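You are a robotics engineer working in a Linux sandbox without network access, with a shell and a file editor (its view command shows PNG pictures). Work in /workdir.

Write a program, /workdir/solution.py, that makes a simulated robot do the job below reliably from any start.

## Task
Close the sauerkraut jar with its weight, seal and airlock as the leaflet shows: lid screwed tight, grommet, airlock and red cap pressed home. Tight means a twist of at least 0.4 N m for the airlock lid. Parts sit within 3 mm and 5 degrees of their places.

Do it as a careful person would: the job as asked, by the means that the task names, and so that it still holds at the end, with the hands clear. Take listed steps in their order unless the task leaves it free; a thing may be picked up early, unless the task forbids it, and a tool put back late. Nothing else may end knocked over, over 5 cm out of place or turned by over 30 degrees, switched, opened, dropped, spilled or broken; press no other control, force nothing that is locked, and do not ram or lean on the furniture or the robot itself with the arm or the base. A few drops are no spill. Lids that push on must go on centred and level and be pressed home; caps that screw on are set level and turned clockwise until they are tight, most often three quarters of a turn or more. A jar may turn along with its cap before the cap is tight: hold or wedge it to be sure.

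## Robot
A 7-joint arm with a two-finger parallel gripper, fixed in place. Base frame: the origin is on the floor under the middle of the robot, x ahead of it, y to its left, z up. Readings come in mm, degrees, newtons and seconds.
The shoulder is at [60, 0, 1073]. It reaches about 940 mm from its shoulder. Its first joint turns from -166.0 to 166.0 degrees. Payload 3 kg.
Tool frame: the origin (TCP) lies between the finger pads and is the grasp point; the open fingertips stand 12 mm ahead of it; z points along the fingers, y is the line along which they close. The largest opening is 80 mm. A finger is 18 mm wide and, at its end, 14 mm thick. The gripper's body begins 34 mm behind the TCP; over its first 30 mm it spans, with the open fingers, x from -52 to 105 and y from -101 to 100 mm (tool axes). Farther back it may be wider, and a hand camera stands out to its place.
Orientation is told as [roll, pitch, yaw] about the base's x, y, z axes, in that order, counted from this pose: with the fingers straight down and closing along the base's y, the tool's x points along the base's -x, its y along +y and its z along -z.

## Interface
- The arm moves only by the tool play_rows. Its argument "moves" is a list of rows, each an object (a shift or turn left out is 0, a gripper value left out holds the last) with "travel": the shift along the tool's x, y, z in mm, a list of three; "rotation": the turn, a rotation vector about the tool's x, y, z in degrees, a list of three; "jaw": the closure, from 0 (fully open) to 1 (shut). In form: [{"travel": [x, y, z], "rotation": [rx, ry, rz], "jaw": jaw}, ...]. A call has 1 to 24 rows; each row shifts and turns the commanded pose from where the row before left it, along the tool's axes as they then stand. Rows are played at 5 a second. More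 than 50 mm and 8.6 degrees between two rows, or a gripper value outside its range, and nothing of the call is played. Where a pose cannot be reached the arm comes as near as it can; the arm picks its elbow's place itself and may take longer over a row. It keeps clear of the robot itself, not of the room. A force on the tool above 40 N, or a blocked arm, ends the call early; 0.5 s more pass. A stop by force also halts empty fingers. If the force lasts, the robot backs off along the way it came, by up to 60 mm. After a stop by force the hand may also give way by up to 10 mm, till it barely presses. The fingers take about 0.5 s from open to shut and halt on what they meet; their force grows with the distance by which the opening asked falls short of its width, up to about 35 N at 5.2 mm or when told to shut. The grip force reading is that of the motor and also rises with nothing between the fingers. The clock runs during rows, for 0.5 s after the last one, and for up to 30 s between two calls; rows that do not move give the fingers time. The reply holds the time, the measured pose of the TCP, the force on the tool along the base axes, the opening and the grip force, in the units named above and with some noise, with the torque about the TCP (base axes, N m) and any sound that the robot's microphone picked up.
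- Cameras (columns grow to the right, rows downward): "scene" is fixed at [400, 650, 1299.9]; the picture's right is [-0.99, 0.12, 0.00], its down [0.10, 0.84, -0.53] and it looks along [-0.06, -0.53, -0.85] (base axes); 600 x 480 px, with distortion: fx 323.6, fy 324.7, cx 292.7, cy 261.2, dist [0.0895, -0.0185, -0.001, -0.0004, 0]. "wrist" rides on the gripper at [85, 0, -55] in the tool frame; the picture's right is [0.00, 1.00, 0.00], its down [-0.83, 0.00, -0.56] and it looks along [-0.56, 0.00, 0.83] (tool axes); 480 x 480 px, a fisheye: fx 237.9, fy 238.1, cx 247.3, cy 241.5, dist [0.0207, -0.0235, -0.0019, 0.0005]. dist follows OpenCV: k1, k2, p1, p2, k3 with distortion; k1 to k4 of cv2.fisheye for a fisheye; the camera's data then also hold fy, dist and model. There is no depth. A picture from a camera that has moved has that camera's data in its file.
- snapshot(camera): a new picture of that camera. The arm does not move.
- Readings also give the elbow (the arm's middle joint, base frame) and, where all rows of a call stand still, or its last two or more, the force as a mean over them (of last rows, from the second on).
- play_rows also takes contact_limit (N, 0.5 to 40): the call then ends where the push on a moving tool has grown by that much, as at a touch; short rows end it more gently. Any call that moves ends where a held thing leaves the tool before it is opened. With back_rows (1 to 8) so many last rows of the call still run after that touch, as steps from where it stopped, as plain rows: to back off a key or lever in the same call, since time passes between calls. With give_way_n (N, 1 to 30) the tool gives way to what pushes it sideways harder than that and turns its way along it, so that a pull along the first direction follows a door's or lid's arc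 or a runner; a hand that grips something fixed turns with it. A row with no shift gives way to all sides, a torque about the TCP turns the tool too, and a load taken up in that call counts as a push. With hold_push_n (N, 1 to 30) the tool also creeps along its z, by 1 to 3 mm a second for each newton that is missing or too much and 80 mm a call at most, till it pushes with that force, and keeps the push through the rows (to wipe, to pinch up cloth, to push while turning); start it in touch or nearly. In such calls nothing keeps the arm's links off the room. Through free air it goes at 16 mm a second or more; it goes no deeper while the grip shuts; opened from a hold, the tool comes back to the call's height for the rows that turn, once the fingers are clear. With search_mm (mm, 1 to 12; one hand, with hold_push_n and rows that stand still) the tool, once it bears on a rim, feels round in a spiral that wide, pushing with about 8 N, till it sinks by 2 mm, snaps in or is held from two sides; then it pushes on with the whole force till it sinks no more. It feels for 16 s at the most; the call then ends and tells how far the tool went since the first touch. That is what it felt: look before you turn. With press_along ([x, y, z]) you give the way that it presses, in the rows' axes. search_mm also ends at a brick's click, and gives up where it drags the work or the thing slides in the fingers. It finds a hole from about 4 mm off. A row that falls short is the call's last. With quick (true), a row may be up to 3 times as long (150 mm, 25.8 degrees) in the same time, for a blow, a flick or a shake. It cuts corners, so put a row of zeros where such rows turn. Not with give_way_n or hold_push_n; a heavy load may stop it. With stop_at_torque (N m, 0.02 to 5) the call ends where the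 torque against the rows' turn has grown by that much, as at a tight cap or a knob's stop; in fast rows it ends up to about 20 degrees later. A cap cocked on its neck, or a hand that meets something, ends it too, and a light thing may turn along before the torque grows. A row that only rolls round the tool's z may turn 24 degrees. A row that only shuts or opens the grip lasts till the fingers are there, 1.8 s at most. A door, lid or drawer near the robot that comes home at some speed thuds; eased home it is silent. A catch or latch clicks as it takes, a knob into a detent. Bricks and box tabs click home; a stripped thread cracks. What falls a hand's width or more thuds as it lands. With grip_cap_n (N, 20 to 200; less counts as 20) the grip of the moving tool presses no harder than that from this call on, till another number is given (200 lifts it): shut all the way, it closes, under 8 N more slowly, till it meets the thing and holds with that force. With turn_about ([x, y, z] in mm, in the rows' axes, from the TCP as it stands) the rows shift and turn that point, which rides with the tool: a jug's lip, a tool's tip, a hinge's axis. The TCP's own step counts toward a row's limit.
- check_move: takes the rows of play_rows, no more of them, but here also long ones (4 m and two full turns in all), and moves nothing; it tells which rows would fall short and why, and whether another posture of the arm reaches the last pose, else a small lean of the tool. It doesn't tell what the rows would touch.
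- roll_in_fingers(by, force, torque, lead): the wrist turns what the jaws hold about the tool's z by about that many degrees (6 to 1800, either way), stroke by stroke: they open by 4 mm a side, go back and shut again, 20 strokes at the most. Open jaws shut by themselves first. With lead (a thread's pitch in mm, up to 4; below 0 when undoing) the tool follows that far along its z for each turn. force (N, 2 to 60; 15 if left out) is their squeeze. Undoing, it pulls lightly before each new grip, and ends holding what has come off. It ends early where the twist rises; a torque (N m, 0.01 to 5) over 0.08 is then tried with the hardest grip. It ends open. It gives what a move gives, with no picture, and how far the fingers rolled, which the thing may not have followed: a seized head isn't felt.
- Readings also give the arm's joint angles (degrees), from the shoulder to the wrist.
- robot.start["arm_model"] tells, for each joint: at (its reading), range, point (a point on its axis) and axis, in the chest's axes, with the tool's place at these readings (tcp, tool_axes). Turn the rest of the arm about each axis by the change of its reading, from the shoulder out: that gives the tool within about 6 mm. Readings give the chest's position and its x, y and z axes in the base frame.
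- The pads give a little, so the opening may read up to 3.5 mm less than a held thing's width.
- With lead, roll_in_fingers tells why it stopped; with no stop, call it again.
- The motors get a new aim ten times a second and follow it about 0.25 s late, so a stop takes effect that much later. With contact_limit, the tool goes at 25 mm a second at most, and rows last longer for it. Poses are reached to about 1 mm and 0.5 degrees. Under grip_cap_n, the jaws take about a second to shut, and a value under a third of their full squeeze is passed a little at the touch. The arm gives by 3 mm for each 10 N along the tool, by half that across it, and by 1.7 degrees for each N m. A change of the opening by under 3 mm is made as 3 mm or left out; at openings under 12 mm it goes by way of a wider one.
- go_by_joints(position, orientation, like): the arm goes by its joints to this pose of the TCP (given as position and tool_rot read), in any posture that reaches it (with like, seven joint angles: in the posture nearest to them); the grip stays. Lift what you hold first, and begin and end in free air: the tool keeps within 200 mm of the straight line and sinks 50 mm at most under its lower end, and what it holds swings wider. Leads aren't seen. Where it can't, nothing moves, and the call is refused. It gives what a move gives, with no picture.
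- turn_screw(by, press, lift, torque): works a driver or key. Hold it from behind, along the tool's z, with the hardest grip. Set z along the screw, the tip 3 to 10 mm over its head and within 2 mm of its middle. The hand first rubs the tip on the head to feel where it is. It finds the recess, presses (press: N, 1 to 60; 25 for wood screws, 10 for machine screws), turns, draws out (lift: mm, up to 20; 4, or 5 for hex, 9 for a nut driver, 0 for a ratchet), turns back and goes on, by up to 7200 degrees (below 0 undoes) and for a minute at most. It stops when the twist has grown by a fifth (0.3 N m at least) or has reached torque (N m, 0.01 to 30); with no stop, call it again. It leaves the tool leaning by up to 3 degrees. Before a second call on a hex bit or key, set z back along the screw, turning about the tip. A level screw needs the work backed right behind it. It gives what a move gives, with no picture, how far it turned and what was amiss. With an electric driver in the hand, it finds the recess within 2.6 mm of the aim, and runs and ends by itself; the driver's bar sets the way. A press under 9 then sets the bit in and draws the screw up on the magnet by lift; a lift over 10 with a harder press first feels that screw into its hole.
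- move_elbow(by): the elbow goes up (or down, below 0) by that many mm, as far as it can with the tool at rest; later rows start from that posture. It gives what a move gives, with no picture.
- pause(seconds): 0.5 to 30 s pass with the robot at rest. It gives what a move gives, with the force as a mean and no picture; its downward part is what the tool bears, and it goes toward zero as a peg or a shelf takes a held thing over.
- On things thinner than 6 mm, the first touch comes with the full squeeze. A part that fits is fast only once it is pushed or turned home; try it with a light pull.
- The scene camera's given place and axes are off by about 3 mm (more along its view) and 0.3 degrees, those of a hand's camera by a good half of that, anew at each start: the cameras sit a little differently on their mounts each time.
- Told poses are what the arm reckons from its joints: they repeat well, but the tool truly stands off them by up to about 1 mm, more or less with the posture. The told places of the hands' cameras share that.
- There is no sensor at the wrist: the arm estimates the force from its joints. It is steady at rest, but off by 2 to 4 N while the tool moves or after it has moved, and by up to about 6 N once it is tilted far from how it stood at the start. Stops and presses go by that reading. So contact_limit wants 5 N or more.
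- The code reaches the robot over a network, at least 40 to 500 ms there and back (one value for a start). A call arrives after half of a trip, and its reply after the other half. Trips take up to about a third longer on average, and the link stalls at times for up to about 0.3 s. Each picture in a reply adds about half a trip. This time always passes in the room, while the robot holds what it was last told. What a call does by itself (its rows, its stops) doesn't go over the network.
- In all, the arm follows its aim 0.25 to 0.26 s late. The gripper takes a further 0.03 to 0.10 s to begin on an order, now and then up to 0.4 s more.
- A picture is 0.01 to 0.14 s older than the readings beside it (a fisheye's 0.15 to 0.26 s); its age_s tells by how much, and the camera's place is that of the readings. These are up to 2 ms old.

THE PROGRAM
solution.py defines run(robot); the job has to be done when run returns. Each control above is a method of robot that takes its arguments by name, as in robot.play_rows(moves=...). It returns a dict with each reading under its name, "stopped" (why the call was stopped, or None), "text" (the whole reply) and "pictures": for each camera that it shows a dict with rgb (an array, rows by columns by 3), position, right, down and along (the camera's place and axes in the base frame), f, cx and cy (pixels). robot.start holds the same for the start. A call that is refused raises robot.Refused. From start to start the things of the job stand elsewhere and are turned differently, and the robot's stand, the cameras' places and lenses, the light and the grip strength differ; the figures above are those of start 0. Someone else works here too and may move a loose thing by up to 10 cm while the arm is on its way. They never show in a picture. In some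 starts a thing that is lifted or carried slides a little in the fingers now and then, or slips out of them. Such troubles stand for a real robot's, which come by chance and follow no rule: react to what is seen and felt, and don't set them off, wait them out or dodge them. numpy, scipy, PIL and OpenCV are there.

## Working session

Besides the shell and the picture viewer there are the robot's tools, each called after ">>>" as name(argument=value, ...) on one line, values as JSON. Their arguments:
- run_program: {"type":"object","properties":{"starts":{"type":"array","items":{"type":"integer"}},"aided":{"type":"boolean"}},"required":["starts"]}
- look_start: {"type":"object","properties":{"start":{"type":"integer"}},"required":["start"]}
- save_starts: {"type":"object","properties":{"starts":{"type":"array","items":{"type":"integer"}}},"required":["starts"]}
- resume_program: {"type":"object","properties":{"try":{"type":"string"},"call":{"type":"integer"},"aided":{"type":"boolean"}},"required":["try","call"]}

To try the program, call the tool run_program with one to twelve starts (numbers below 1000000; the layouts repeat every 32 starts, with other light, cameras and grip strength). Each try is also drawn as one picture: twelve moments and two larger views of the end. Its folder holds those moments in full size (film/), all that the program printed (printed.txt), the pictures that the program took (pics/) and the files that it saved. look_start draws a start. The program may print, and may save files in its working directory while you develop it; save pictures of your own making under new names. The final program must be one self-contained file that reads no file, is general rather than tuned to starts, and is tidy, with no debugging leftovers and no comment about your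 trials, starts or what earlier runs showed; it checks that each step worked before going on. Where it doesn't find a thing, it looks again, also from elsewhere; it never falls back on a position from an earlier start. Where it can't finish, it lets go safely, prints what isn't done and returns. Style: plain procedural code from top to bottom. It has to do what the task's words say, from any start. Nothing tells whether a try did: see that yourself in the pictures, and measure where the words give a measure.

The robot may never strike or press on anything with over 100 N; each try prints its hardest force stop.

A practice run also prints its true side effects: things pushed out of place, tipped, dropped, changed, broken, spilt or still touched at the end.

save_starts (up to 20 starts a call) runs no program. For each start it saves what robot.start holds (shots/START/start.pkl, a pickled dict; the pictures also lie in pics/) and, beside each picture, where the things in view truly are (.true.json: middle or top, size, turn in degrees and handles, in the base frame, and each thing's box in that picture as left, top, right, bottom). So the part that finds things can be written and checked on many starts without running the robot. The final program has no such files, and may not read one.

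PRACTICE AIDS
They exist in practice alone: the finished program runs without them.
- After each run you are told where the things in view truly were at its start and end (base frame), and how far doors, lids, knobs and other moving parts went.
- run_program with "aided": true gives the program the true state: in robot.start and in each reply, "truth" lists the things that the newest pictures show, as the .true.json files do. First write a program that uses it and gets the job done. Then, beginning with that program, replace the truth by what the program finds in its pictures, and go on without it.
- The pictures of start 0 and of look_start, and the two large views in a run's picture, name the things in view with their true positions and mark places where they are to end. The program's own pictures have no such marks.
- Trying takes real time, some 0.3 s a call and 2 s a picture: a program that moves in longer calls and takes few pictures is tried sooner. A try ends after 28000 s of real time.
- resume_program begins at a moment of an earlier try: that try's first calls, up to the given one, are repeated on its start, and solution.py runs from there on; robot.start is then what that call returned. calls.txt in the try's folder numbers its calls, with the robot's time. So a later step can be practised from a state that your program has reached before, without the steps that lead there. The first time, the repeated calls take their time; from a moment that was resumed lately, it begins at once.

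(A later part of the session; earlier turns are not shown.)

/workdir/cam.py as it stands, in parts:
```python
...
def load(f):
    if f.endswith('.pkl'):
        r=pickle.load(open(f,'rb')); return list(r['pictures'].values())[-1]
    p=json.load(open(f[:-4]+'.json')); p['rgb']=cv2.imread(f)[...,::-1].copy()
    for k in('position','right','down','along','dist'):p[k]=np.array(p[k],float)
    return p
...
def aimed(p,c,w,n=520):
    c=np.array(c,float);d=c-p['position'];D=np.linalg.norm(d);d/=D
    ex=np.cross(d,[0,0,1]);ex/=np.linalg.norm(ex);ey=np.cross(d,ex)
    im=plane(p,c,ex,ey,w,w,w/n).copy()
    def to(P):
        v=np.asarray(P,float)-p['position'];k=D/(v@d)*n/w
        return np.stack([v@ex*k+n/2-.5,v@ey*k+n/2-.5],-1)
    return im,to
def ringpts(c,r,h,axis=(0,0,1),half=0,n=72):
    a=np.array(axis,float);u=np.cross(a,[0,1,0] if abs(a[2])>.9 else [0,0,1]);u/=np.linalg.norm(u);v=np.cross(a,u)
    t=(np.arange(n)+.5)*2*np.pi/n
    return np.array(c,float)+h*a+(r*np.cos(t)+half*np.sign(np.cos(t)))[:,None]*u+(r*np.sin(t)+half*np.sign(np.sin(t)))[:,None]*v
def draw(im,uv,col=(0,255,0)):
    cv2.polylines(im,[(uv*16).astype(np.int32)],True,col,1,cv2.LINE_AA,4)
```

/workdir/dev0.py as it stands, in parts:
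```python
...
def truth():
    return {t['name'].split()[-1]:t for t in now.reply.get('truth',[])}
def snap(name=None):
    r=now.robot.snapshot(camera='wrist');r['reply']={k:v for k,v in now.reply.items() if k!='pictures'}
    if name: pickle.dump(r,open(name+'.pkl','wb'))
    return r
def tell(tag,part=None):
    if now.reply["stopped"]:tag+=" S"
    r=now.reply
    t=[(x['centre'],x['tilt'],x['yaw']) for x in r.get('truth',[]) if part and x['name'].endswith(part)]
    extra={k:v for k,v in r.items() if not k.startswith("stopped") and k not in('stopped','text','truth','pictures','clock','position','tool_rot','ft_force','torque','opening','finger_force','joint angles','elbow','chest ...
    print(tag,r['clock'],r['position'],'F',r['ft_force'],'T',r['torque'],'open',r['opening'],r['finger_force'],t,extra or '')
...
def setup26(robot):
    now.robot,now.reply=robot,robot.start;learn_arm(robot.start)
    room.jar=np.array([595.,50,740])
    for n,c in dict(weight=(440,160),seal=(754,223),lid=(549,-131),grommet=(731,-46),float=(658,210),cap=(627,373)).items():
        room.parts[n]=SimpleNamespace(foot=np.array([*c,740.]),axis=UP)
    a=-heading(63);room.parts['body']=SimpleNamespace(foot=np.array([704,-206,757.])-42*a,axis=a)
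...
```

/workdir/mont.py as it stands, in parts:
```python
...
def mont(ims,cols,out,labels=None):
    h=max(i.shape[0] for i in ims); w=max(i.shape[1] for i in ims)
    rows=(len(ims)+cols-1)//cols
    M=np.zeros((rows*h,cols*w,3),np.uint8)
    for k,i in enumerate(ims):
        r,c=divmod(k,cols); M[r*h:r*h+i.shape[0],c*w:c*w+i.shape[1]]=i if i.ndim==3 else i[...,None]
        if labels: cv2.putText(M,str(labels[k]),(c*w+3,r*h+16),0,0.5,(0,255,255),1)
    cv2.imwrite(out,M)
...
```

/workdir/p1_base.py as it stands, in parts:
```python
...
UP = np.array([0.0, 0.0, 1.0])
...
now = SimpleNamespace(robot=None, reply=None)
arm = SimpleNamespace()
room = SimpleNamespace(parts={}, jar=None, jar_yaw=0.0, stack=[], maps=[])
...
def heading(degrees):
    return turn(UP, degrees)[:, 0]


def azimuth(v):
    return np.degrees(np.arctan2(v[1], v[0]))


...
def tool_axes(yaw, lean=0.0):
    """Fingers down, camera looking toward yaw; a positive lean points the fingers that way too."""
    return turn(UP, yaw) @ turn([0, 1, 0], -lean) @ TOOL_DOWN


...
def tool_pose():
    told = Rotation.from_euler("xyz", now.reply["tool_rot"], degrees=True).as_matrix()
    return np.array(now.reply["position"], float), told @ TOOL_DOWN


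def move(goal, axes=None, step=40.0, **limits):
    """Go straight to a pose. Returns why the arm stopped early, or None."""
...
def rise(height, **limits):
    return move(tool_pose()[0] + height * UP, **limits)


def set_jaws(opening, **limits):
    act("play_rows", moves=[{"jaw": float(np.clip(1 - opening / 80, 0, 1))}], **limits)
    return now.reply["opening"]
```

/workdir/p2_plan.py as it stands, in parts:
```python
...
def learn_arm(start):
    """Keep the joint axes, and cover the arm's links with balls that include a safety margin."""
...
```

View /workdir/tmp/a.png

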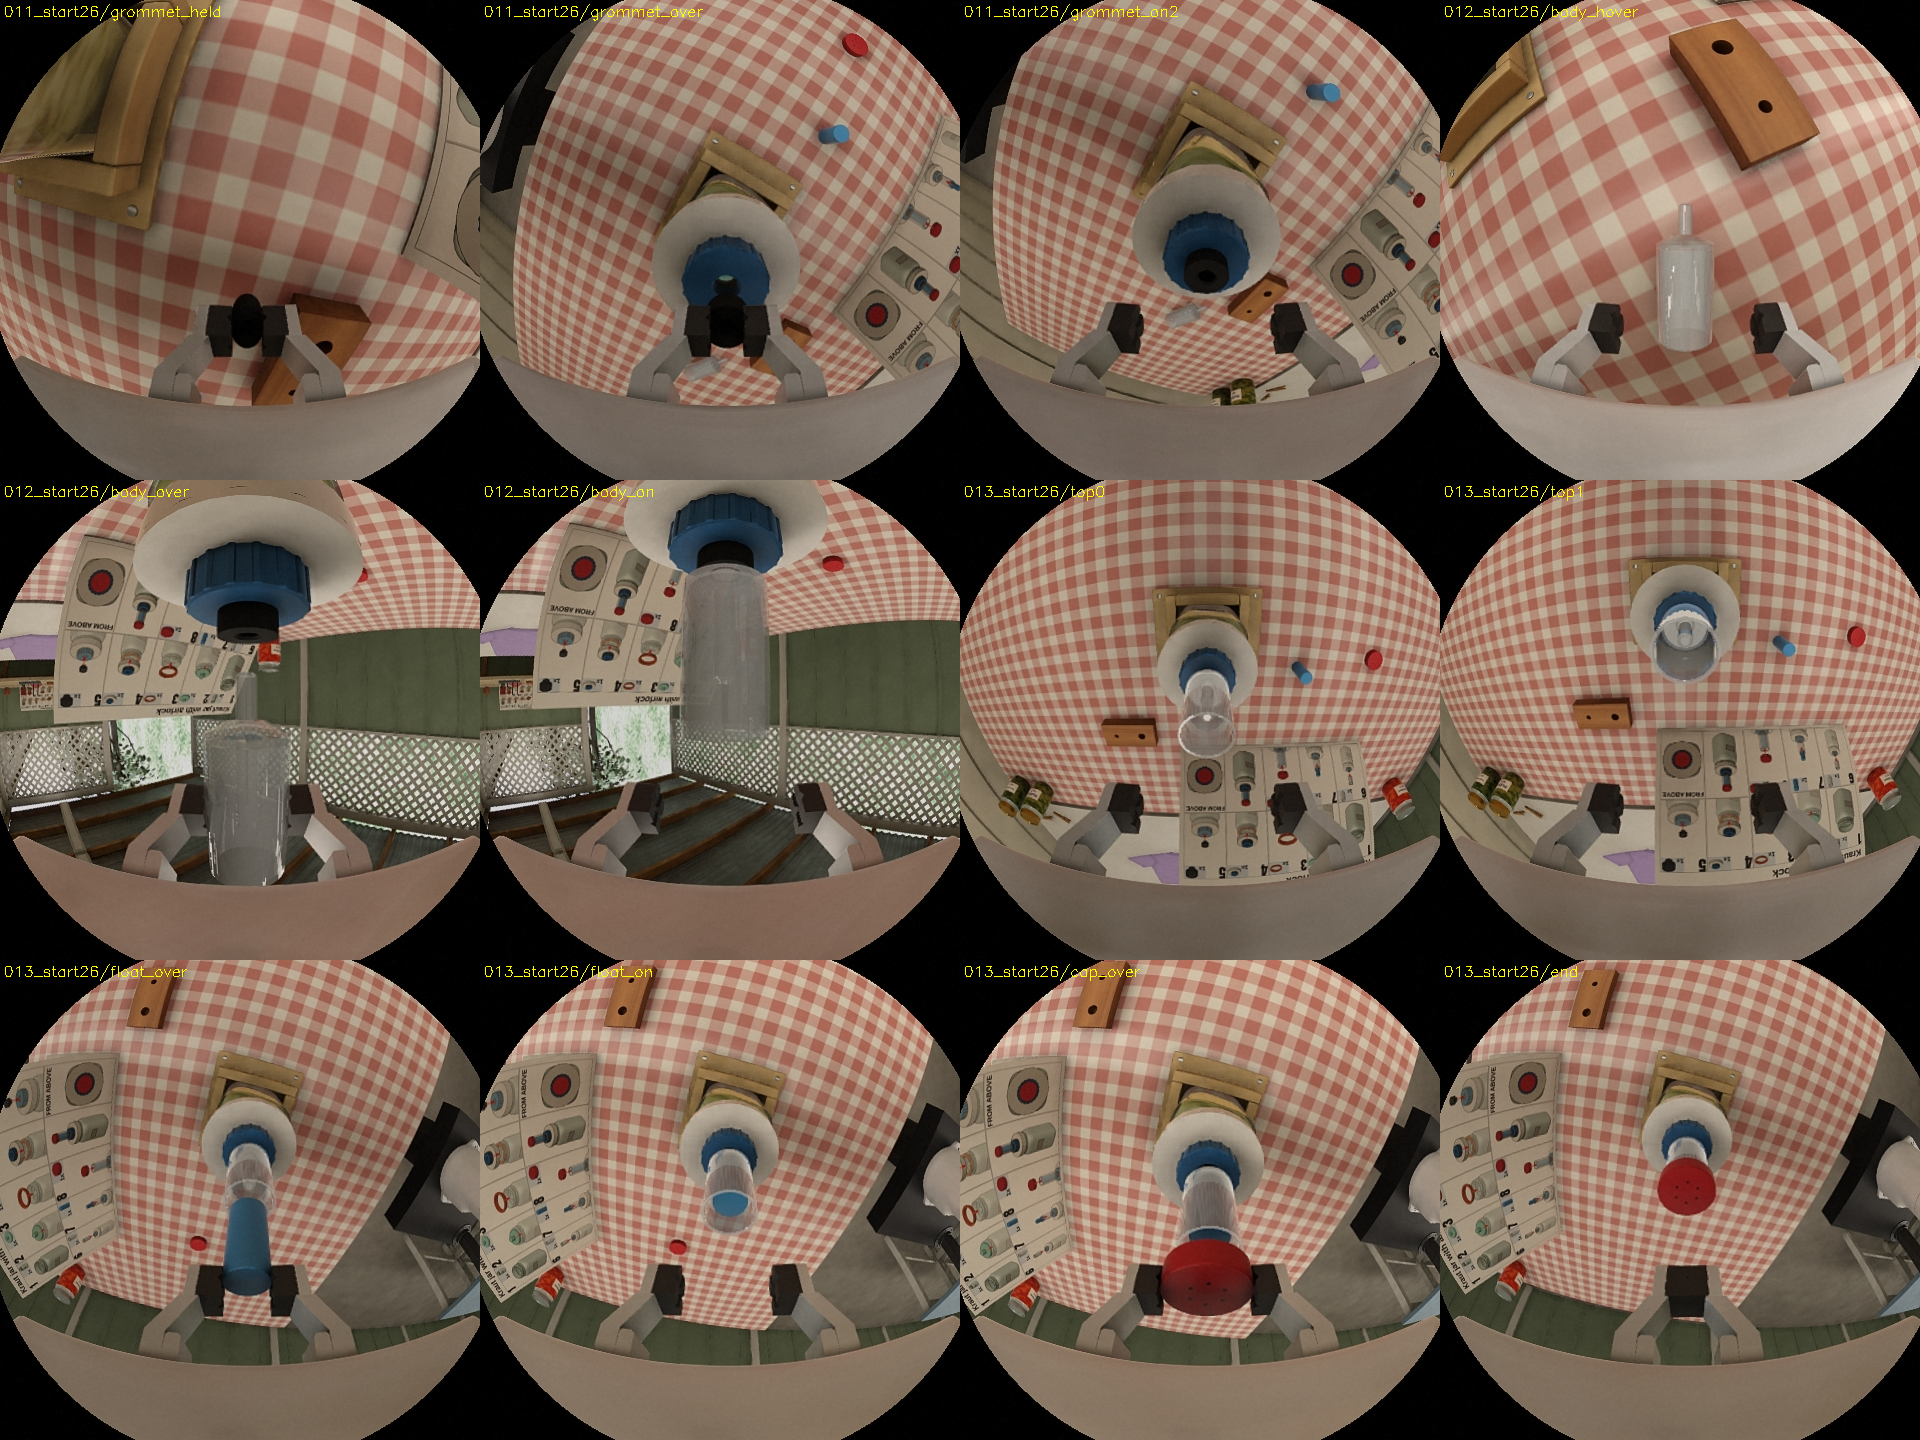

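```bash
cd /workdir
sed -n 168,205p runs/013_start26/calls.txt | tr '\n' ';'
cat > dev.py <<'E'
def push(name,most,n=12,d=2):
    for k in range(n):
        rise(-d);tell('push',name)
        if now.reply['ft_force'][2]>most:break
def run(robot):
    setup26(robot);J=room.jar
    p,R=tool_pose();tell('at','cap')
    move(np.array([595.2,50.3,1036]));tell('at','cap')
    rise(-4);rise(-4);tell('at','cap');push('cap',30,16,1.5)
    for k in range(12):
        rise(1.5);tell('back','cap')
        if now.reply['ft_force'][2]<-5:break
    set_jaws(60);tell('open','cap');rise(40);snap('cap_on');tell('up','cap');print({k:v['centre'] for k,v in truth().items()})
E
cat p1_base.py p2_plan.py dev0.py dev.py > solution.py
```

```text
168 208.2 s play_rows;169 210.4 s play_rows;170 212.4 s play_rows;171 213.2 s play_rows;172 213.3 s snapshot;173 214.7 s play_rows;174 215.7 s play_rows;175 217.1 s play_rows;176 217.2 s snapshot;177 218.2 s play_rows;178 220.0 s play_rows;179 221.8 s play_rows;180 222.6 s play_rows;181 222.7 s snapshot;182 225.9 s play_rows;183 226.0 s snapshot;184 227.2 s play_rows;185 228.0 s play_rows;186 228.1 s snapshot;187 228.9 s play_rows;188 231.9 s play_rows;189 234.1 s play_rows;190 235.1 s play_rows;191 235.2 s snapshot;192 236.6 s play_rows;193 238.1 s play_rows;194 239.5 s play_rows;195 239.6 s snapshot;196 240.6 s play_rows;197 243.3 s play_rows;198 246.0 s play_rows;199 247.0 s play_rows;200 247.1 s snapshot;201 250.2 s play_rows;202 251.0 s play_rows;203 251.8 s play_rows;204 252.6 s play_rows;205 253.4 s play_rows;
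```

>>> resume_program(try="013_start26", call=200, aided=true)

```text
start 26: the program ran to its end; ended at 275 s after 34 calls; force stops 0; side effects: none; picture: runs/014_start26/film.png
truly, at the start (base frame, mm): glass pickling weight middle [440.0, 160.0, 758.0], turned 167.0 degrees; jar seal middle [754.0, 223.0, 746.0], turned 80.0 degrees; airlock float middle [658.0, 210.0, 765.0], turned 80.0 degrees; airlock lid middle [549.0, -131.0, 758.0], turned 157.0 degrees; rubber grommet middle [731.0, -46.0, 749.0], turned -78.0 degrees; airlock body middle [704.0, -206.0, 757.0], turned 63.0 degrees; airlock cap middle [627.0, 373.0, 746.0], turned 11.0 degrees; sauerkraut jar middle [595.0, 50.0, 832.0], turned -90.0 degrees; drying block middle [795.0, -110.0, 752.0], turned -90.0 degrees
truly, at the end (base frame, mm): glass pickling weight middle [595.0, 50.0, 884.0], turned 147.0 degrees; airlock lid middle [595.0, 50.0, 921.0], turned -18.0 degrees; rubber grommet middle [596.0, 50.0, 940.0], turned -61.0 degrees; airlock body middle [596.0, 50.0, 974.0], turned -132.0 degrees; airlock cap middle [596.0, 50.0, 1013.0], turned -19.0 degrees; sauerkraut jar middle [595.0, 50.0, 832.0], turned -94.0 degrees; drying block middle [795.0, -110.0, 752.0], turned -90.0 degrees; airlock leaflet middle [929.0, 204.0, 873.0], turned -89.0 degrees
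ap, pop
push 261.1 [595.6, 50.2, 1019.2] F [-5.0, -0.6, 25.4] T [-0.16, 0.39, 0.09] open 38.6 44.9 [([596.0, 50.0, 1013.0], 0, -19.0)] {'heard': 'snap, pop'}
push 261.9 [595.8, 50.2, 1019.1] F [-5.4, -0.4, 28.8] T [-0.17, 0.41, 0.06] open 38.6 45.1 [([596.0, 50.0, 1013.0], 0, -19.0)] 
   SOUND heard: snap
push 262.7 [595.6, 50.1, 1019.0] F [-3.6, -0.5, 30.6] T [-0.14, 0.45, 0.05] open 38.6 44.9 [([596.0, 50.0, 1013.0], 0, -19.0)] {'heard': 'snap'}
back 263.5 [595.8, 50.1, 1019.0] F [-5.5, -0.5, 29.1] T [-0.1, 0.46, 0.07] open 38.6 45.2 [([596.0, 50.0, 1013.0], 0, -19.0)] 
back 264.3 [595.6, 50.1, 1019.0] F [-2.3, -0.5, 26.0] T [-0.1, 0.43, 0.05] open 38.6 44.7 [([596.0, 50.0, 1013.0], 0, -19.0)] 
back 265.1 [595.7, 50.1, 1019.0] F [-3.6, -0.6, 21.7] T [-0.05, 0.38, 0.05] open 38.6 44.6 [([596.0, 50.0, 1013.0], 0, -19.0)] 
back 265.9 [595.6, 50.1, 1018.9] F [-1.3, -0.1, 23.1] T [-0.17, 0.34, 0.0] open 38.6 44.8 [([596.0, 50.0, 1013.0], 0, -19.0)] 
back 266.7 [595.5, 50.1, 1018.9] F [0.4, -0.1, 15.9] T [-0.11, 0.32, 0.07] open 38.6 45.7 [([596.0, 50.0, 1013.0], 0, -19.0)] 
back 267.4 [595.7, 50.1, 1019.0] F [-2.1, -0.2, 15.1] T [-0.14, 0.34, 0.02] open 38.6 44.7 [([596.0, 50.0, 1013.0], 0, -19.0)] 
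back 268.2 [595.7, 50.1, 1019.0] F [-1.1, -0.1, 11.2] T [-0.16, 0.29, 0.04] open 38.6 44.6 [([596.0, 50.0, 1013.0], 0, -19.0)] 
back 269.1 [595.4, 50.1, 1019.0] F [2.6, 0.0, 8.4] T [-0.12, 0.25, 0.03] open 38.6 45.0 [([596.0, 50.0, 1013.0], 0, -19.0)] 
back 269.8 [595.6, 50.1, 1019.0] F [1.0, 0.1, 4.9] T [-0.14, 0.3, 0.04] open 38.6 44.8 [([596.0, 50.0, 1013.0], 0, -19.0)] 
back 270.6 [595.6, 50.1, 1019.0] F [1.2, 0.1, 3.0] T [-0.15, 0.29, 0.05] open 38.6 44.9 [([596.0, 50.0, 1013.0], 0, -19.0)] 
back 271.4 [595.6, 50.1, 1019.0] F [1.9, 0.1, -1.9] T [-0.14, 0.27, 0.03] open 38.6 44.8 [([596.0, 50.0, 1013.0], 0, -19.0)] 
back 272.2 [595.6, 50.1, 1019.0] F [1.8, 0.0, -5.2] T [-0.14, 0.29, 0.06] open 38.6 44.7 [([596.0, 50.0, 1013.0], 0, -19.0)] 
open 273.6 [595.7, 50.1, 1019.1] F [1.5, 0.4, 0.1] T [-0.14, 0.31, 0.07] open 59.7 0.1 [([596.0, 50.0, 1013.0], 0, -19.0)] 
up 274.4 [595.1, 50.1, 1061.7] F [-0.7, 0.5, -0.7] T [-0.16, 0.11, 0.01] open 59.7 0.1 [([596.0, 50.0, 1013.0], 0, -19.0)] 
{'weight': [595.0, 50.0, 884.0], 'float': [596.0, 50.0, 983.0], 'lid': [595.0, 50.0, 921.0], 'grommet': [596.0, 50.0, 940.0], 'body': [596.0, 50.0, 974.0], 'cap': [596.0, 50.0, 1013.0], 'jar': [595.0, 50.0, 832.0], 'block': [795.0, -110.0, 752.0], 'leaflet': [929.0, 204.0, 873.0]}
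```

```bash
cd /workdir; head -20 runs/014_start26/printed.txt | cut -c1-160; python3 - <<'E'
from cam import *; from mont import mont
ims=[]
p=load('runs/013_start26/top1.pkl');im,to=aimed(p,[595,50,1000],70,600)
for r,h in[(17,276),(15,276),(4.5,255),(15,218)]:draw(im,to(ringpts([595,50,740],r,h)))
ims.append(im)
p=load('runs/013_start26/float_on.pkl');im,to=aimed(p,[595,50,1000],70,600)
for r,h in[(17,276),(11,268)]:draw(im,to(ringpts([595,50,740],r,h)))
ims.append(im)
p=load('runs/012_start26/body_hover.pkl');a=-np.array([np.cos(np.radians(63)),np.sin(np.radians(63)),0]);im,to=aimed(p,[704,-206,757],110,600)
for r,h in[(4,0),(4,19),(17,23),(17,84)]:draw(im,to(ringpts(np.array([704,-206,757])-42*a,r,h,a)))
ims.append(im)
p=load('runs/012_start26/body_over.pkl');im,to=aimed(p,[595,50,965],70,600)
for r,h in[(4,224),(4,243),(17,247),(12,210.5),(12,200),(24.5,200),(4.5,210.5)]:draw(im,to(ringpts([595,50,740],r,h)))
ims.append(im)
p=load('runs/011_start26/grommet_held.pkl');c=p['position']+np.array([85*0,0,0]);
r=pickle.load(open('runs/011_start26/grommet_held.pkl','rb'));g=[t for t in r['truth'] if 'gromm' in t['name']][0]['centre'];im,to=aimed(p,g,50,600)
for r,h in[(7,0),(7,9),(12,9),(12,19)]:draw(im,to(ringpts(np.add(g,[0,0,-9.5]),r,h)))
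ims.append((np.clip(im/255.,0,1)**.5*255).astype(np.uint8))
p=load('runs/011_start26/grommet_over.pkl');im,to=aimed(p,[595,50,945],70,600)
for r,h in[(7.5,200),(24.5,200),(24.5,183)]:draw(im,to(ringpts([595,50,740],r,h)))
ims.append((np.clip(im/255.,0,1)**.5*255).astype(np.uint8))
mont(ims,3,'tmp/a.png')
E
```

```text
at 247.4 [596.1, 49.5, 1043.6] F [1.5, 0.4, 0.5] T [-0.1, 0.15, -0.05] open 38.6 45.3 [([596.0, 49.0, 1037.0], 0, -19.0)] {'taken': '', 'arm_model': {'at': [14.
at 248.4 [594.9, 50.6, 1035.6] F [0.0, 0.9, 0.9] T [-0.11, 0.09, 0.06] open 38.6 45.2 [([595.0, 50.0, 1029.0], 0, -19.0)] 
at 250.0 [595.1, 50.2, 1027.9] F [0.1, 1.0, 1.4] T [0.04, -0.01, 0.01] open 38.6 44.6 [([595.0, 50.0, 1021.0], 0, -19.0)] 
push 250.8 [595.2, 50.9, 1026.6] F [0.4, 1.0, 1.1] T [-0.04, -0.06, 0.06] open 38.6 45.5 [([595.0, 50.0, 1020.0], 0, -19.0)] 
push 251.7 [595.1, 50.5, 1024.2] F [0.6, 1.1, 1.9] T [-0.09, 0.07, 0.17] open 38.6 45.3 [([595.0, 50.0, 1018.0], 0, -19.0)] 
push 252.5 [595.0, 50.4, 1023.2] F [0.3, 0.3, 1.7] T [0.04, 0.02, 0.19] open 38.6 45.1 [([595.0, 50.0, 1017.0], 0, -19.0)] 
push 253.3 [595.1, 50.2, 1022.0] F [1.4, -0.3, 1.5] T [0.03, 0.17, 0.16] open 38.6 45.1 [([595.0, 50.0, 1015.0], 0, -19.0)] 
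push 254.1 [595.4, 50.5, 1020.4] F [1.7, -0.2, 3.1] T [0.09, 0.15, 0.2] open 38.6 44.4 [([595.0, 50.0, 1014.0], 0, -19.0)] 
push 254.9 [595.5, 50.5, 1020.4] F [1.3, -0.3, 5.8] T [0.09, 0.17, 0.2] open 38.6 45.1 [([595.0, 50.0, 1014.0], 0, -19.0)] 
push 255.6 [595.6, 50.5, 1020.4] F [0.6, -0.4, 7.8] T [0.09, 0.2, 0.2] open 38.6 45.3 [([596.0, 50.0, 1014.0], 0, -19.0)] 
push 256.4 [595.8, 50.4, 1020.3] F [-0.7, -0.6, 11.7] T [0.08, 0.22, 0.2] open 38.6 44.8 [([596.0, 50.0, 1014.0], 0, -19.0)] 
push 257.2 [595.8, 50.4, 1020.3] F [-1.5, -0.7, 13.7] T [0.09, 0.23, 0.2] open 38.6 45.2 [([596.0, 50.0, 1014.0], 0, -19.0)] 
push 258.0 [595.9, 50.4, 1020.2] F [-2.2, -0.5, 17.6] T [0.04, 0.28, 0.19] open 38.6 45.2 [([596.0, 50.0, 1014.0], 0, -19.0)] 
push 258.8 [595.7, 50.4, 1020.2] F [-0.6, -0.5, 18.9] T [0.03, 0.25, 0.2] open 38.6 45.1 [([596.0, 50.0, 1014.0], 0, -19.0)] 
push 259.6 [595.7, 50.2, 1020.3] F [-3.9, -1.0, 23.2] T [0.03, 0.26, 0.2] open 38.6 44.8 [([596.0, 50.0, 1014.0], 0, -19.0)] 
push 260.4 [595.5, 50.3, 1020.2] F [-2.0, -0.9, 24.6] T [0.04, 0.27, 0.17] open 38.6 45.1 [([596.0, 50.0, 1014.0], 0, -19.0)] 
   SOUND heard: snap, pop
push 261.1 [595.6, 50.2, 1019.2] F [-5.0, -0.6, 25.4] T [-0.16, 0.39, 0.09] open 38.6 44.9 [([596.0, 50.0, 1013.0], 0, -19.0)] {'heard': 'snap, pop'}
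push 261.9 [595.8, 50.2, 1019.1] F [-5.4, -0.4, 28.8] T [-0.17, 0.41, 0.06] open 38.6 45.1 [([596.0, 50.0, 1013.0], 0, -19.0)] 
   SOUND heard: snap
```

View /workdir/tmp/a.png

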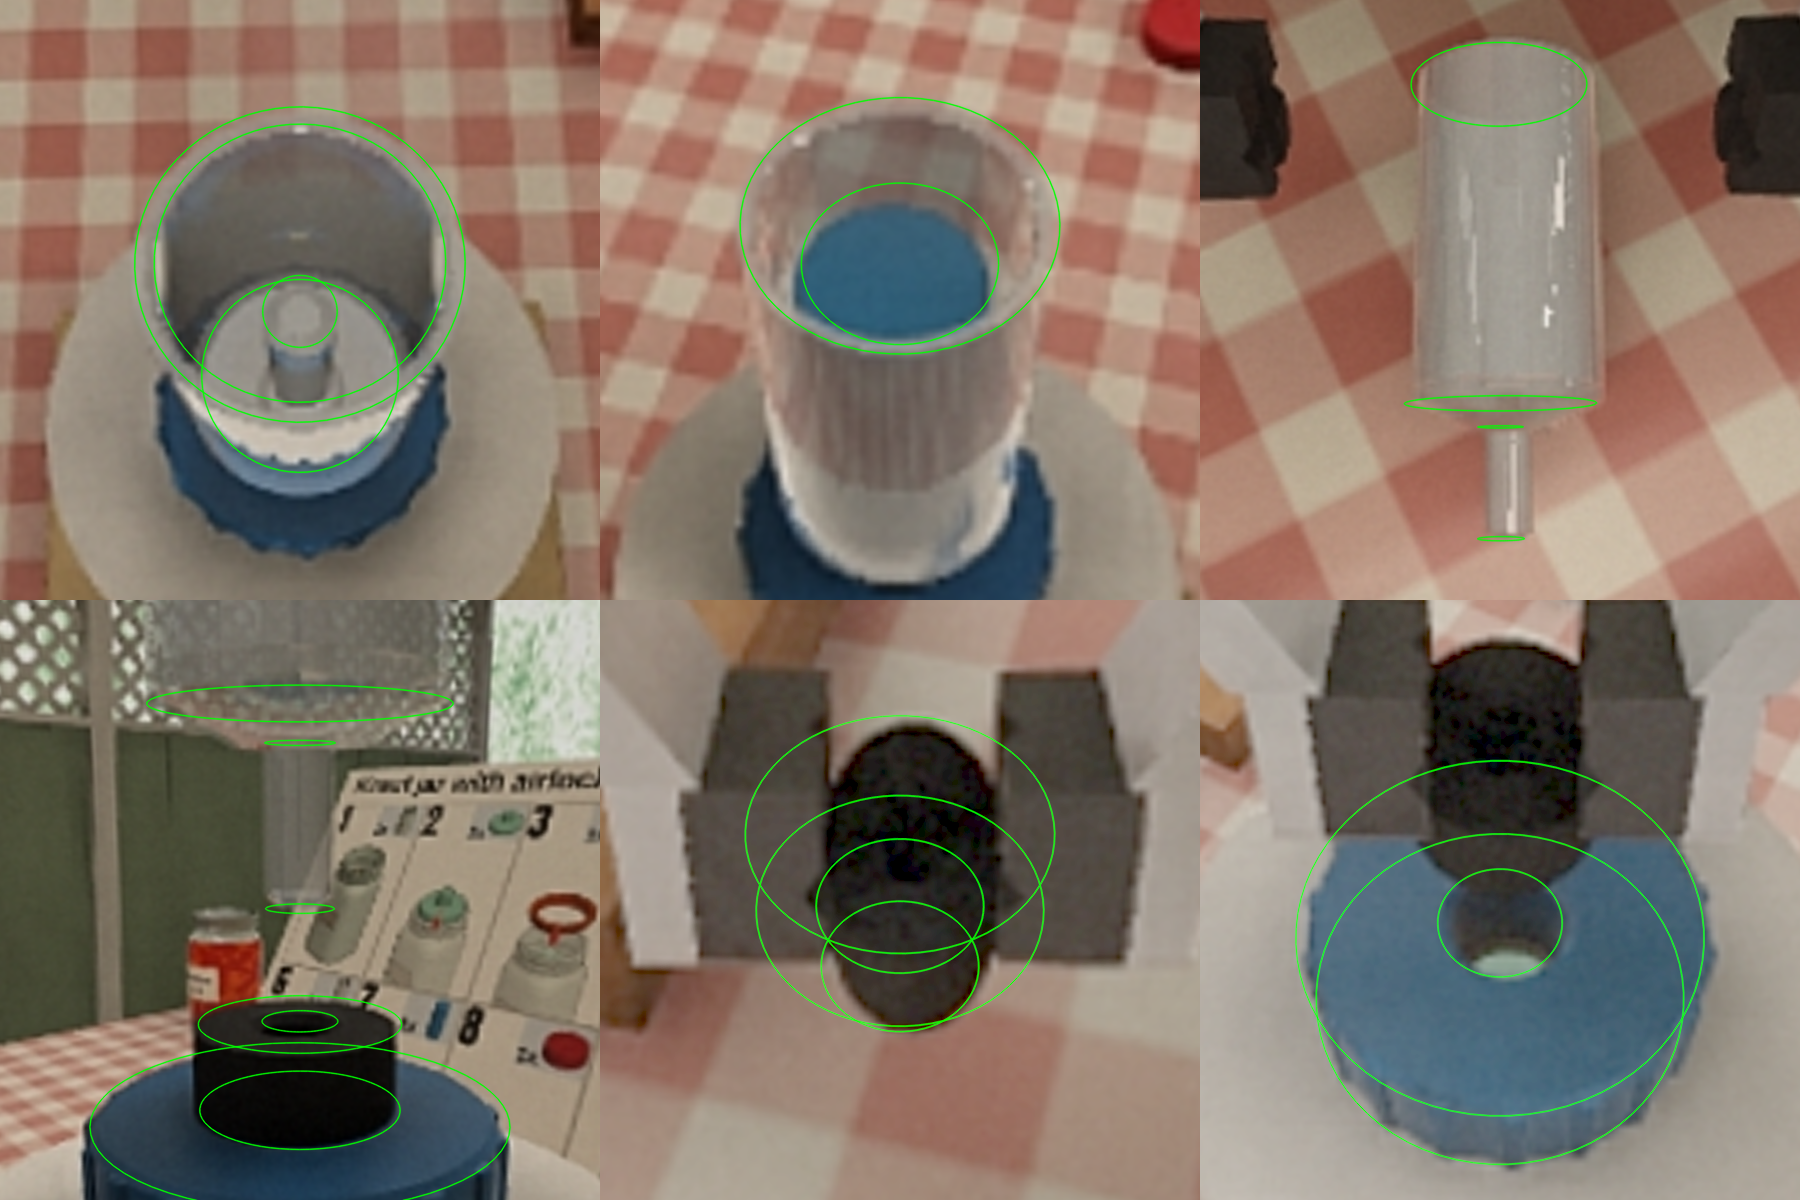

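```bash
cd /workdir
cat > dev.py <<'E'
def run(robot):
    now.robot,now.reply=robot,robot.start;learn_arm(robot.start);T={}
    def shot(n):
        r=snap(n);T.update({t['name'].split()[-1]:t for t in r['truth']})
    S=arm.points[0]*[1,1,0];az=[-30,10,50,90]
    if azimuth(tool_pose()[0]-S)>30:az=az[::-1]
    for k,a in enumerate(az):
        move(S+480*heading(a)+1150*UP,tool_axes(a));shot(f'sw{k}')
    J=np.array(T['jar']['centre'])*[1,1,0];a=azimuth(J-S)
    for k,d in enumerate((-22,22)):
        move(S+700*heading(a+d)+1100*UP,tool_axes(a+d+60*np.sign(-d)));shot(f's{k}')
    move(J+1100*UP,tool_axes(a-90))
    for k,d in enumerate((-90,0,90,180)):
        move(J+975*UP,tool_axes(a+d));shot(f'j{k}')
    move(J+1000*UP+85*heading(a+90),tool_axes(a+90));shot('jt')
    pickle.dump((T,robot.start),open('T.pkl','wb'))
E
cat p1_base.py p2_plan.py dev0.py dev.py > solution.py
```

```text
(no output)
```

>>> run_program(starts=[100,101,102,103,104,105,106,107,108,109,110,111], aided=true)

```text
start 100: the program ran to its end; ended at 37 s after 23 calls; force stops 0; side effects: none; picture: runs/015_start100/film.png
truly, at the start (base frame, mm): glass pickling weight middle [791.0, 273.0, 758.0], turned 126.0 degrees; jar seal middle [576.0, 377.0, 746.0], turned -45.0 degrees; airlock float middle [821.0, 143.0, 765.0], turned -149.0 degrees; airlock lid middle [546.0, -247.0, 758.0], turned 34.0 degrees; rubber grommet middle [708.0, 67.0, 749.0], turned 125.0 degrees; airlock body middle [696.0, -389.0, 757.0], turned 164.0 degrees; airlock cap middle [719.0, -105.0, 746.0], turned -48.0 degrees
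truly, at the end (base frame, mm): glass pickling weight middle [791.0, 273.0, 758.0], turned 126.0 degrees; jar seal middle [576.0, 377.0, 746.0], turned -45.0 degrees; airlock float middle [821.0, 143.0, 765.0], turned -149.0 degrees; airlock lid middle [546.0, -247.0, 758.0], turned 34.0 degrees; rubber grommet middle [708.0, 67.0, 749.0], turned 125.0 degrees; airlock body middle [696.0, -389.0, 757.0], turned 164.0 degrees; airlock cap middle [719.0, -105.0, 746.0], turned -48.0 degrees; sauerkraut jar middle [595.0, 0.0, 832.0], turned -90.0 degrees; drying block middle [795.0, -160.0, 752.0], turned -90.0 degrees; airlock leaflet middle [970.0, 161.0, 873.0], turned -87.0 degrees

start 101: the program ran to its end; ended at 42 s after 23 calls; force stops 0; side effects: none; picture: runs/015_start101/film.png
truly, at the start (base frame, mm): glass pickling weight middle [406.0, 250.0, 758.0], turned -58.0 degrees; jar seal middle [750.0, 475.0, 746.0], turned -165.0 degrees; airlock float middle [597.0, 386.0, 765.0], turned 174.0 degrees; airlock lid middle [754.0, 179.0, 758.0], turned -176.0 degrees; rubber grommet middle [798.0, 292.0, 749.0], turned -97.0 degrees; airlock body middle [607.0, 15.0, 757.0], turned -94.0 degrees; airlock cap middle [529.0, 434.0, 746.0], turned 148.0 degrees; sauerkraut jar middle [595.0, 200.0, 832.0], turned -90.0 degrees; drying block middle [795.0, 40.0, 752.0], turned -90.0 degrees
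truly, at the end (base frame, mm): glass pickling weight middle [406.0, 250.0, 758.0], turned -58.0 degrees; jar seal middle [750.0, 475.0, 746.0], turned -165.0 degrees; airlock float middle [597.0, 386.0, 765.0], turned 174.0 degrees; airlock lid middle [754.0, 179.0, 758.0], turned -176.0 degrees; rubber grommet middle [798.0, 292.0, 749.0], turned -97.0 degrees; airlock body middle [607.0, 15.0, 757.0], turned -94.0 degrees; airlock cap middle [529.0, 434.0, 746.0], turned 148.0 degrees; sauerkraut jar middle [595.0, 200.0, 832.0], turned -90.0 degrees; drying block middle [795.0, 40.0, 752.0], turned -90.0 degrees; airlock leaflet middle [959.0, 307.0, 873.0], turned -96.0 degrees

start 102: the program ran to its end; ended at 38 s after 23 calls; force stops 0; side effects: none; picture: runs/015_start102/film.png
truly, at the start (base frame, mm): glass pickling weight middle [740.0, 369.0, 758.0], turned 132.0 degrees; jar seal middle [786.0, 208.0, 746.0], turned 143.0 degrees; airlock float middle [648.0, 318.0, 765.0], turned 125.0 degrees; airlock lid middle [638.0, -138.0, 758.0], turned -121.0 degrees; rubber grommet middle [612.0, 27.0, 757.0], turned 90.0 degrees; airlock body middle [800.0, -203.0, 757.0], turned -74.0 degrees; airlock cap middle [560.0, 347.0, 746.0], turned -127.0 degrees; sauerkraut jar middle [595.0, 100.0, 832.0], turned -90.0 degrees
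truly, at the end (base frame, mm): glass pickling weight middle [740.0, 369.0, 758.0], turned 132.0 degrees; jar seal middle [786.0, 208.0, 746.0], turned 143.0 degrees; airlock float middle [648.0, 318.0, 765.0], turned 125.0 degrees; airlock lid middle [638.0, -138.0, 758.0], turned -121.0 degrees; rubber grommet middle [612.0, 27.0, 757.0], turned 90.0 degrees; airlock body middle [800.0, -203.0, 757.0], turned -74.0 degrees; airlock cap middle [560.0, 347.0, 746.0], turned -127.0 degrees; sauerkraut jar middle [595.0, 100.0, 832.0], turned -90.0 degrees; drying block middle [795.0, -60.0, 752.0], turned -90.0 degrees; airlock leaflet middle [969.0, 169.0, 873.0], turned -92.0 degrees

start 103: the program ran to its end; ended at 36 s after 23 calls; force stops 0; side effects: none; picture: runs/015_start103/film.png
truly, at the start (base frame, mm): glass pickling weight middle [488.0, 362.0, 758.0], turned -52.0 degrees; jar seal middle [725.0, 331.0, 746.0], turned -151.0 degrees; airlock float middle [556.0, 469.0, 765.0], turned 106.0 degrees; airlock lid middle [602.0, -20.0, 758.0], turned -36.0 degrees; rubber grommet middle [840.0, 68.0, 749.0], turned -86.0 degrees; airlock body middle [746.0, 223.0, 757.0], turned -94.0 degrees; airlock cap middle [617.0, 361.0, 746.0], turned -1.0 degrees
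truly, at the end (base frame, mm): glass pickling weight middle [488.0, 362.0, 758.0], turned -52.0 degrees; jar seal middle [725.0, 331.0, 746.0], turned -151.0 degrees; airlock float middle [556.0, 469.0, 765.0], turned 106.0 degrees; airlock lid middle [602.0, -20.0, 758.0], turned -36.0 degrees; airlock body middle [746.0, 223.0, 757.0], turned -94.0 degrees; airlock cap middle [617.0, 361.0, 746.0], turned -1.0 degrees; sauerkraut jar middle [595.0, 200.0, 832.0], turned -90.0 degrees; drying block middle [790.0, 61.0, 752.0], turned -110.0 degrees; airlock leaflet middle [936.0, 379.0, 873.0], turned -91.0 degrees

start 104: the program ran to its end; ended at 40 s after 24 calls; force stops 0; side effects: none; picture: runs/015_start104/film.png
truly, at the start (base frame, mm): glass pickling weight middle [486.0, 68.0, 758.0], turned -17.0 degrees; jar seal middle [708.0, 213.0, 746.0], turned 110.0 degrees; airlock float middle [586.0, 205.0, 765.0], turned 25.0 degrees; airlock lid middle [599.0, -197.0, 758.0], turned 94.0 degrees; rubber grommet middle [861.0, -145.0, 749.0], turned 27.0 degrees; airlock body middle [814.0, 63.0, 757.0], turned 119.0 degrees; airlock cap middle [374.0, 155.0, 746.0], turned -128.0 degrees; sauerkraut jar middle [595.0, 0.0, 832.0], turned -90.0 degrees
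truly, at the end (base frame, mm): glass pickling weight middle [486.0, 68.0, 758.0], turned -17.0 degrees; jar seal middle [708.0, 213.0, 746.0], turned 110.0 degrees; airlock float middle [586.0, 205.0, 765.0], turned 25.0 degrees; airlock lid middle [599.0, -197.0, 758.0], turned 94.0 degrees; rubber grommet middle [861.0, -145.0, 749.0], turned 27.0 degrees; airlock body middle [814.0, 63.0, 757.0], turned 119.0 degrees; airlock cap middle [374.0, 155.0, 746.0], turned -128.0 degrees; sauerkraut jar middle [595.0, 0.0, 832.0], turned -90.0 degrees; airlock leaflet middle [955.0, 113.0, 873.0], turned -93.0 degrees; drying block middle [795.0, -160.0, 752.0], turned -90.0 degrees

start 105: the program ran to its end; ended at 36 s after 24 calls; force stops 0; side effects: none; picture: runs/015_start105/film.png
truly, at the start (base frame, mm): glass pickling weight middle [637.0, 149.0, 758.0], turned 85.0 degrees; jar seal middle [749.0, 252.0, 746.0], turned -46.0 degrees; airlock float middle [759.0, 42.0, 765.0], turned 7.0 degrees; airlock lid middle [596.0, -163.0, 758.0], turned -128.0 degrees; rubber grommet middle [780.0, -129.0, 749.0], turned -19.0 degrees; airlock body middle [723.0, -234.0, 757.0], turned 34.0 degrees; airlock cap middle [448.0, 323.0, 746.0], turned 40.0 degrees; sauerkraut jar middle [645.0, 0.0, 832.0], turned -90.0 degrees
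truly, at the end (base frame, mm): glass pickling weight middle [637.0, 149.0, 758.0], turned 85.0 degrees; jar seal middle [749.0, 252.0, 746.0], turned -46.0 degrees; airlock float middle [759.0, 42.0, 765.0], turned 7.0 degrees; airlock lid middle [596.0, -163.0, 758.0], turned -128.0 degrees; rubber grommet middle [780.0, -129.0, 749.0], turned -19.0 degrees; airlock body middle [723.0, -234.0, 757.0], turned 34.0 degrees; airlock cap middle [448.0, 323.0, 746.0], turned 40.0 degrees; sauerkraut jar middle [645.0, 0.0, 832.0], turned -90.0 degrees; airlock leaflet middle [971.0, 166.0, 873.0], turned -104.0 degrees; drying block middle [845.0, -160.0, 752.0], turned -90.0 degrees

start 106: the program ran to its end; ended at 35 s after 23 calls; force stops 0; side effects: none; picture: runs/015_start106/film.png
truly, at the start (base frame, mm): glass pickling weight middle [177.0, 749.0, 758.0], turned 0.0 degrees; jar seal middle [368.0, 685.0, 746.0], turned -50.0 degrees; airlock float middle [300.0, 581.0, 765.0], turned 37.0 degrees; airlock lid middle [579.0, 246.0, 758.0], turned -65.0 degrees; rubber grommet middle [638.0, 597.0, 749.0], turned 37.0 degrees; airlock body middle [738.0, 359.0, 757.0], turned 43.0 degrees; airlock cap middle [246.0, 429.0, 746.0], turned -92.0 degrees; sauerkraut jar middle [421.0, 492.0, 832.0], turned -45.0 degrees
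truly, at the end (base frame, mm): glass pickling weight middle [177.0, 749.0, 758.0], turned 0.0 degrees; jar seal middle [368.0, 685.0, 746.0], turned -50.0 degrees; airlock float middle [300.0, 581.0, 765.0], turned 37.0 degrees; rubber grommet middle [638.0, 597.0, 749.0], turned 37.0 degrees; airlock cap middle [246.0, 429.0, 746.0], turned -92.0 degrees; sauerkraut jar middle [421.0, 492.0, 832.0], turned -45.0 degrees; drying block middle [675.0, 520.0, 752.0], turned -45.0 degrees; airlock leaflet middle [521.0, 893.0, 873.0], turned -39.0 degrees

start 107: the program ran to its end; ended at 35 s after 23 calls; force stops 0; side effects: none; picture: runs/015_start107/film.png
truly, at the start (base frame, mm): glass pickling weight middle [471.0, 450.0, 758.0], turned 31.0 degrees; jar seal middle [737.0, 443.0, 746.0], turned 40.0 degrees; airlock float middle [631.0, 510.0, 765.0], turned -11.0 degrees; airlock lid middle [632.0, 36.0, 758.0], turned 179.0 degrees; rubber grommet middle [819.0, 49.0, 749.0], turned 68.0 degrees; airlock body middle [654.0, 157.0, 757.0], turned 41.0 degrees; airlock cap middle [564.0, 448.0, 746.0], turned -150.0 degrees; sauerkraut jar middle [595.0, 300.0, 832.0], turned -90.0 degrees
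truly, at the end (base frame, mm): glass pickling weight middle [471.0, 450.0, 758.0], turned 31.0 degrees; jar seal middle [737.0, 443.0, 746.0], turned 40.0 degrees; airlock float middle [631.0, 510.0, 765.0], turned -11.0 degrees; airlock body middle [654.0, 157.0, 757.0], turned 41.0 degrees; airlock cap middle [564.0, 448.0, 746.0], turned -150.0 degrees; sauerkraut jar middle [595.0, 300.0, 832.0], turned -90.0 degrees; drying block middle [795.0, 140.0, 752.0], turned -90.0 degrees

start 108: the program ran to its end; ended at 43 s after 23 calls; force stops 0; side effects: none; picture: runs/015_start108/film.png
truly, at the start (base frame, mm): glass pickling weight middle [596.0, 369.0, 758.0], turned -170.0 degrees; jar seal middle [791.0, 367.0, 746.0], turned -167.0 degrees; airlock float middle [716.0, 108.0, 765.0], turned 86.0 degrees; airlock lid middle [651.0, -135.0, 758.0], turned 143.0 degrees; rubber grommet middle [810.0, 195.0, 749.0], turned -167.0 degrees; airlock body middle [672.0, 249.0, 757.0], turned 153.0 degrees; airlock cap middle [782.0, 86.0, 746.0], turned 80.0 degrees; sauerkraut jar middle [595.0, 50.0, 832.0], turned -90.0 degrees
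truly, at the end (base frame, mm): glass pickling weight middle [596.0, 369.0, 758.0], turned -170.0 degrees; jar seal middle [791.0, 367.0, 746.0], turned -167.0 degrees; airlock float middle [716.0, 108.0, 765.0], turned 86.0 degrees; airlock lid middle [651.0, -135.0, 758.0], turned 143.0 degrees; rubber grommet middle [810.0, 195.0, 749.0], turned -167.0 degrees; airlock body middle [672.0, 249.0, 757.0], turned 153.0 degrees; airlock cap middle [782.0, 86.0, 746.0], turned 80.0 degrees; sauerkraut jar middle [595.0, 50.0, 832.0], turned -90.0 degrees; drying block middle [795.0, -110.0, 752.0], turned -90.0 degrees; airlock leaflet middle [980.0, 141.0, 873.0], turned -92.0 degrees

start 109: the program ran to its end; ended at 36 s after 23 calls; force stops 0; side effects: none; picture: runs/015_start109/film.png
truly, at the start (base frame, mm): glass pickling weight middle [592.0, 241.0, 758.0], turned 88.0 degrees; jar seal middle [768.0, 60.0, 746.0], turned 131.0 degrees; airlock float middle [390.0, 134.0, 765.0], turned 67.0 degrees; airlock lid middle [665.0, -94.0, 758.0], turned 83.0 degrees; rubber grommet middle [768.0, 191.0, 749.0], turned -164.0 degrees; airlock body middle [698.0, -221.0, 757.0], turned -26.0 degrees; airlock cap middle [684.0, 283.0, 746.0], turned -114.0 degrees; sauerkraut jar middle [595.0, 50.0, 832.0], turned -90.0 degrees
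truly, at the end (base frame, mm): glass pickling weight middle [592.0, 241.0, 758.0], turned 88.0 degrees; jar seal middle [768.0, 60.0, 746.0], turned 131.0 degrees; airlock float middle [390.0, 134.0, 765.0], turned 67.0 degrees; airlock lid middle [665.0, -94.0, 758.0], turned 83.0 degrees; rubber grommet middle [768.0, 191.0, 749.0], turned -164.0 degrees; airlock cap middle [684.0, 283.0, 746.0], turned -114.0 degrees; sauerkraut jar middle [595.0, 50.0, 832.0], turned -90.0 degrees; drying block middle [795.0, -110.0, 752.0], turned -90.0 degrees; airlock leaflet middle [970.0, 217.0, 873.0], turned -86.0 degrees

start 110: the program ran to its end; ended at 39 s after 23 calls; force stops 0; side effects: none; picture: runs/015_start110/film.png
truly, at the start (base frame, mm): glass pickling weight middle [8.0, 681.0, 758.0], turned -169.0 degrees; jar seal middle [143.0, 551.0, 746.0], turned -59.0 degrees; airlock float middle [243.0, 770.0, 765.0], turned -74.0 degrees; airlock lid middle [362.0, 796.0, 758.0], turned 176.0 degrees; rubber grommet middle [237.0, 631.0, 749.0], turned -41.0 degrees; airlock body middle [500.0, 652.0, 757.0], turned -166.0 degrees; airlock cap middle [171.0, 797.0, 746.0], turned -91.0 degrees
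truly, at the end (base frame, mm): glass pickling weight middle [8.0, 681.0, 758.0], turned -169.0 degrees; jar seal middle [143.0, 551.0, 746.0], turned -59.0 degrees; airlock float middle [243.0, 770.0, 765.0], turned -74.0 degrees; airlock lid middle [362.0, 796.0, 758.0], turned 176.0 degrees; rubber grommet middle [237.0, 631.0, 749.0], turned -41.0 degrees; airlock body middle [500.0, 652.0, 757.0], turned -166.0 degrees; airlock cap middle [171.0, 797.0, 746.0], turned -91.0 degrees; sauerkraut jar middle [350.0, 645.0, 832.0], turned 0.0 degrees; drying block middle [510.0, 845.0, 752.0], turned 0.0 degrees; airlock leaflet middle [138.0, 1014.0, 873.0], turned 2.0 degrees

start 111: the program ran to its end; ended at 39 s after 23 calls; force stops 0; side effects: none; picture: runs/015_start111/film.png
truly, at the start (base frame, mm): glass pickling weight middle [700.0, 337.0, 758.0], turned 92.0 degrees; jar seal middle [402.0, 236.0, 746.0], turned 73.0 degrees; airlock float middle [421.0, 466.0, 765.0], turned 166.0 degrees; airlock lid middle [527.0, -13.0, 758.0], turned 98.0 degrees; rubber grommet middle [633.0, 242.0, 749.0], turned 113.0 degrees; airlock body middle [725.0, 176.0, 757.0], turned -77.0 degrees; airlock cap middle [619.0, 354.0, 746.0], turned 4.0 degrees; sauerkraut jar middle [595.0, 150.0, 832.0], turned -90.0 degrees
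truly, at the end (base frame, mm): glass pickling weight middle [700.0, 337.0, 758.0], turned 92.0 degrees; jar seal middle [402.0, 236.0, 746.0], turned 73.0 degrees; airlock float middle [421.0, 466.0, 765.0], turned 166.0 degrees; airlock lid middle [527.0, -13.0, 758.0], turned 98.0 degrees; rubber grommet middle [633.0, 242.0, 749.0], turned 113.0 degrees; airlock body middle [725.0, 176.0, 757.0], turned -77.0 degrees; airlock cap middle [619.0, 354.0, 746.0], turned 4.0 degrees; sauerkraut jar middle [595.0, 150.0, 832.0], turned -90.0 degrees; drying block middle [795.0, -10.0, 752.0], turned -90.0 degrees; airlock leaflet middle [953.0, 249.0, 873.0], turned -93.0 degrees
```

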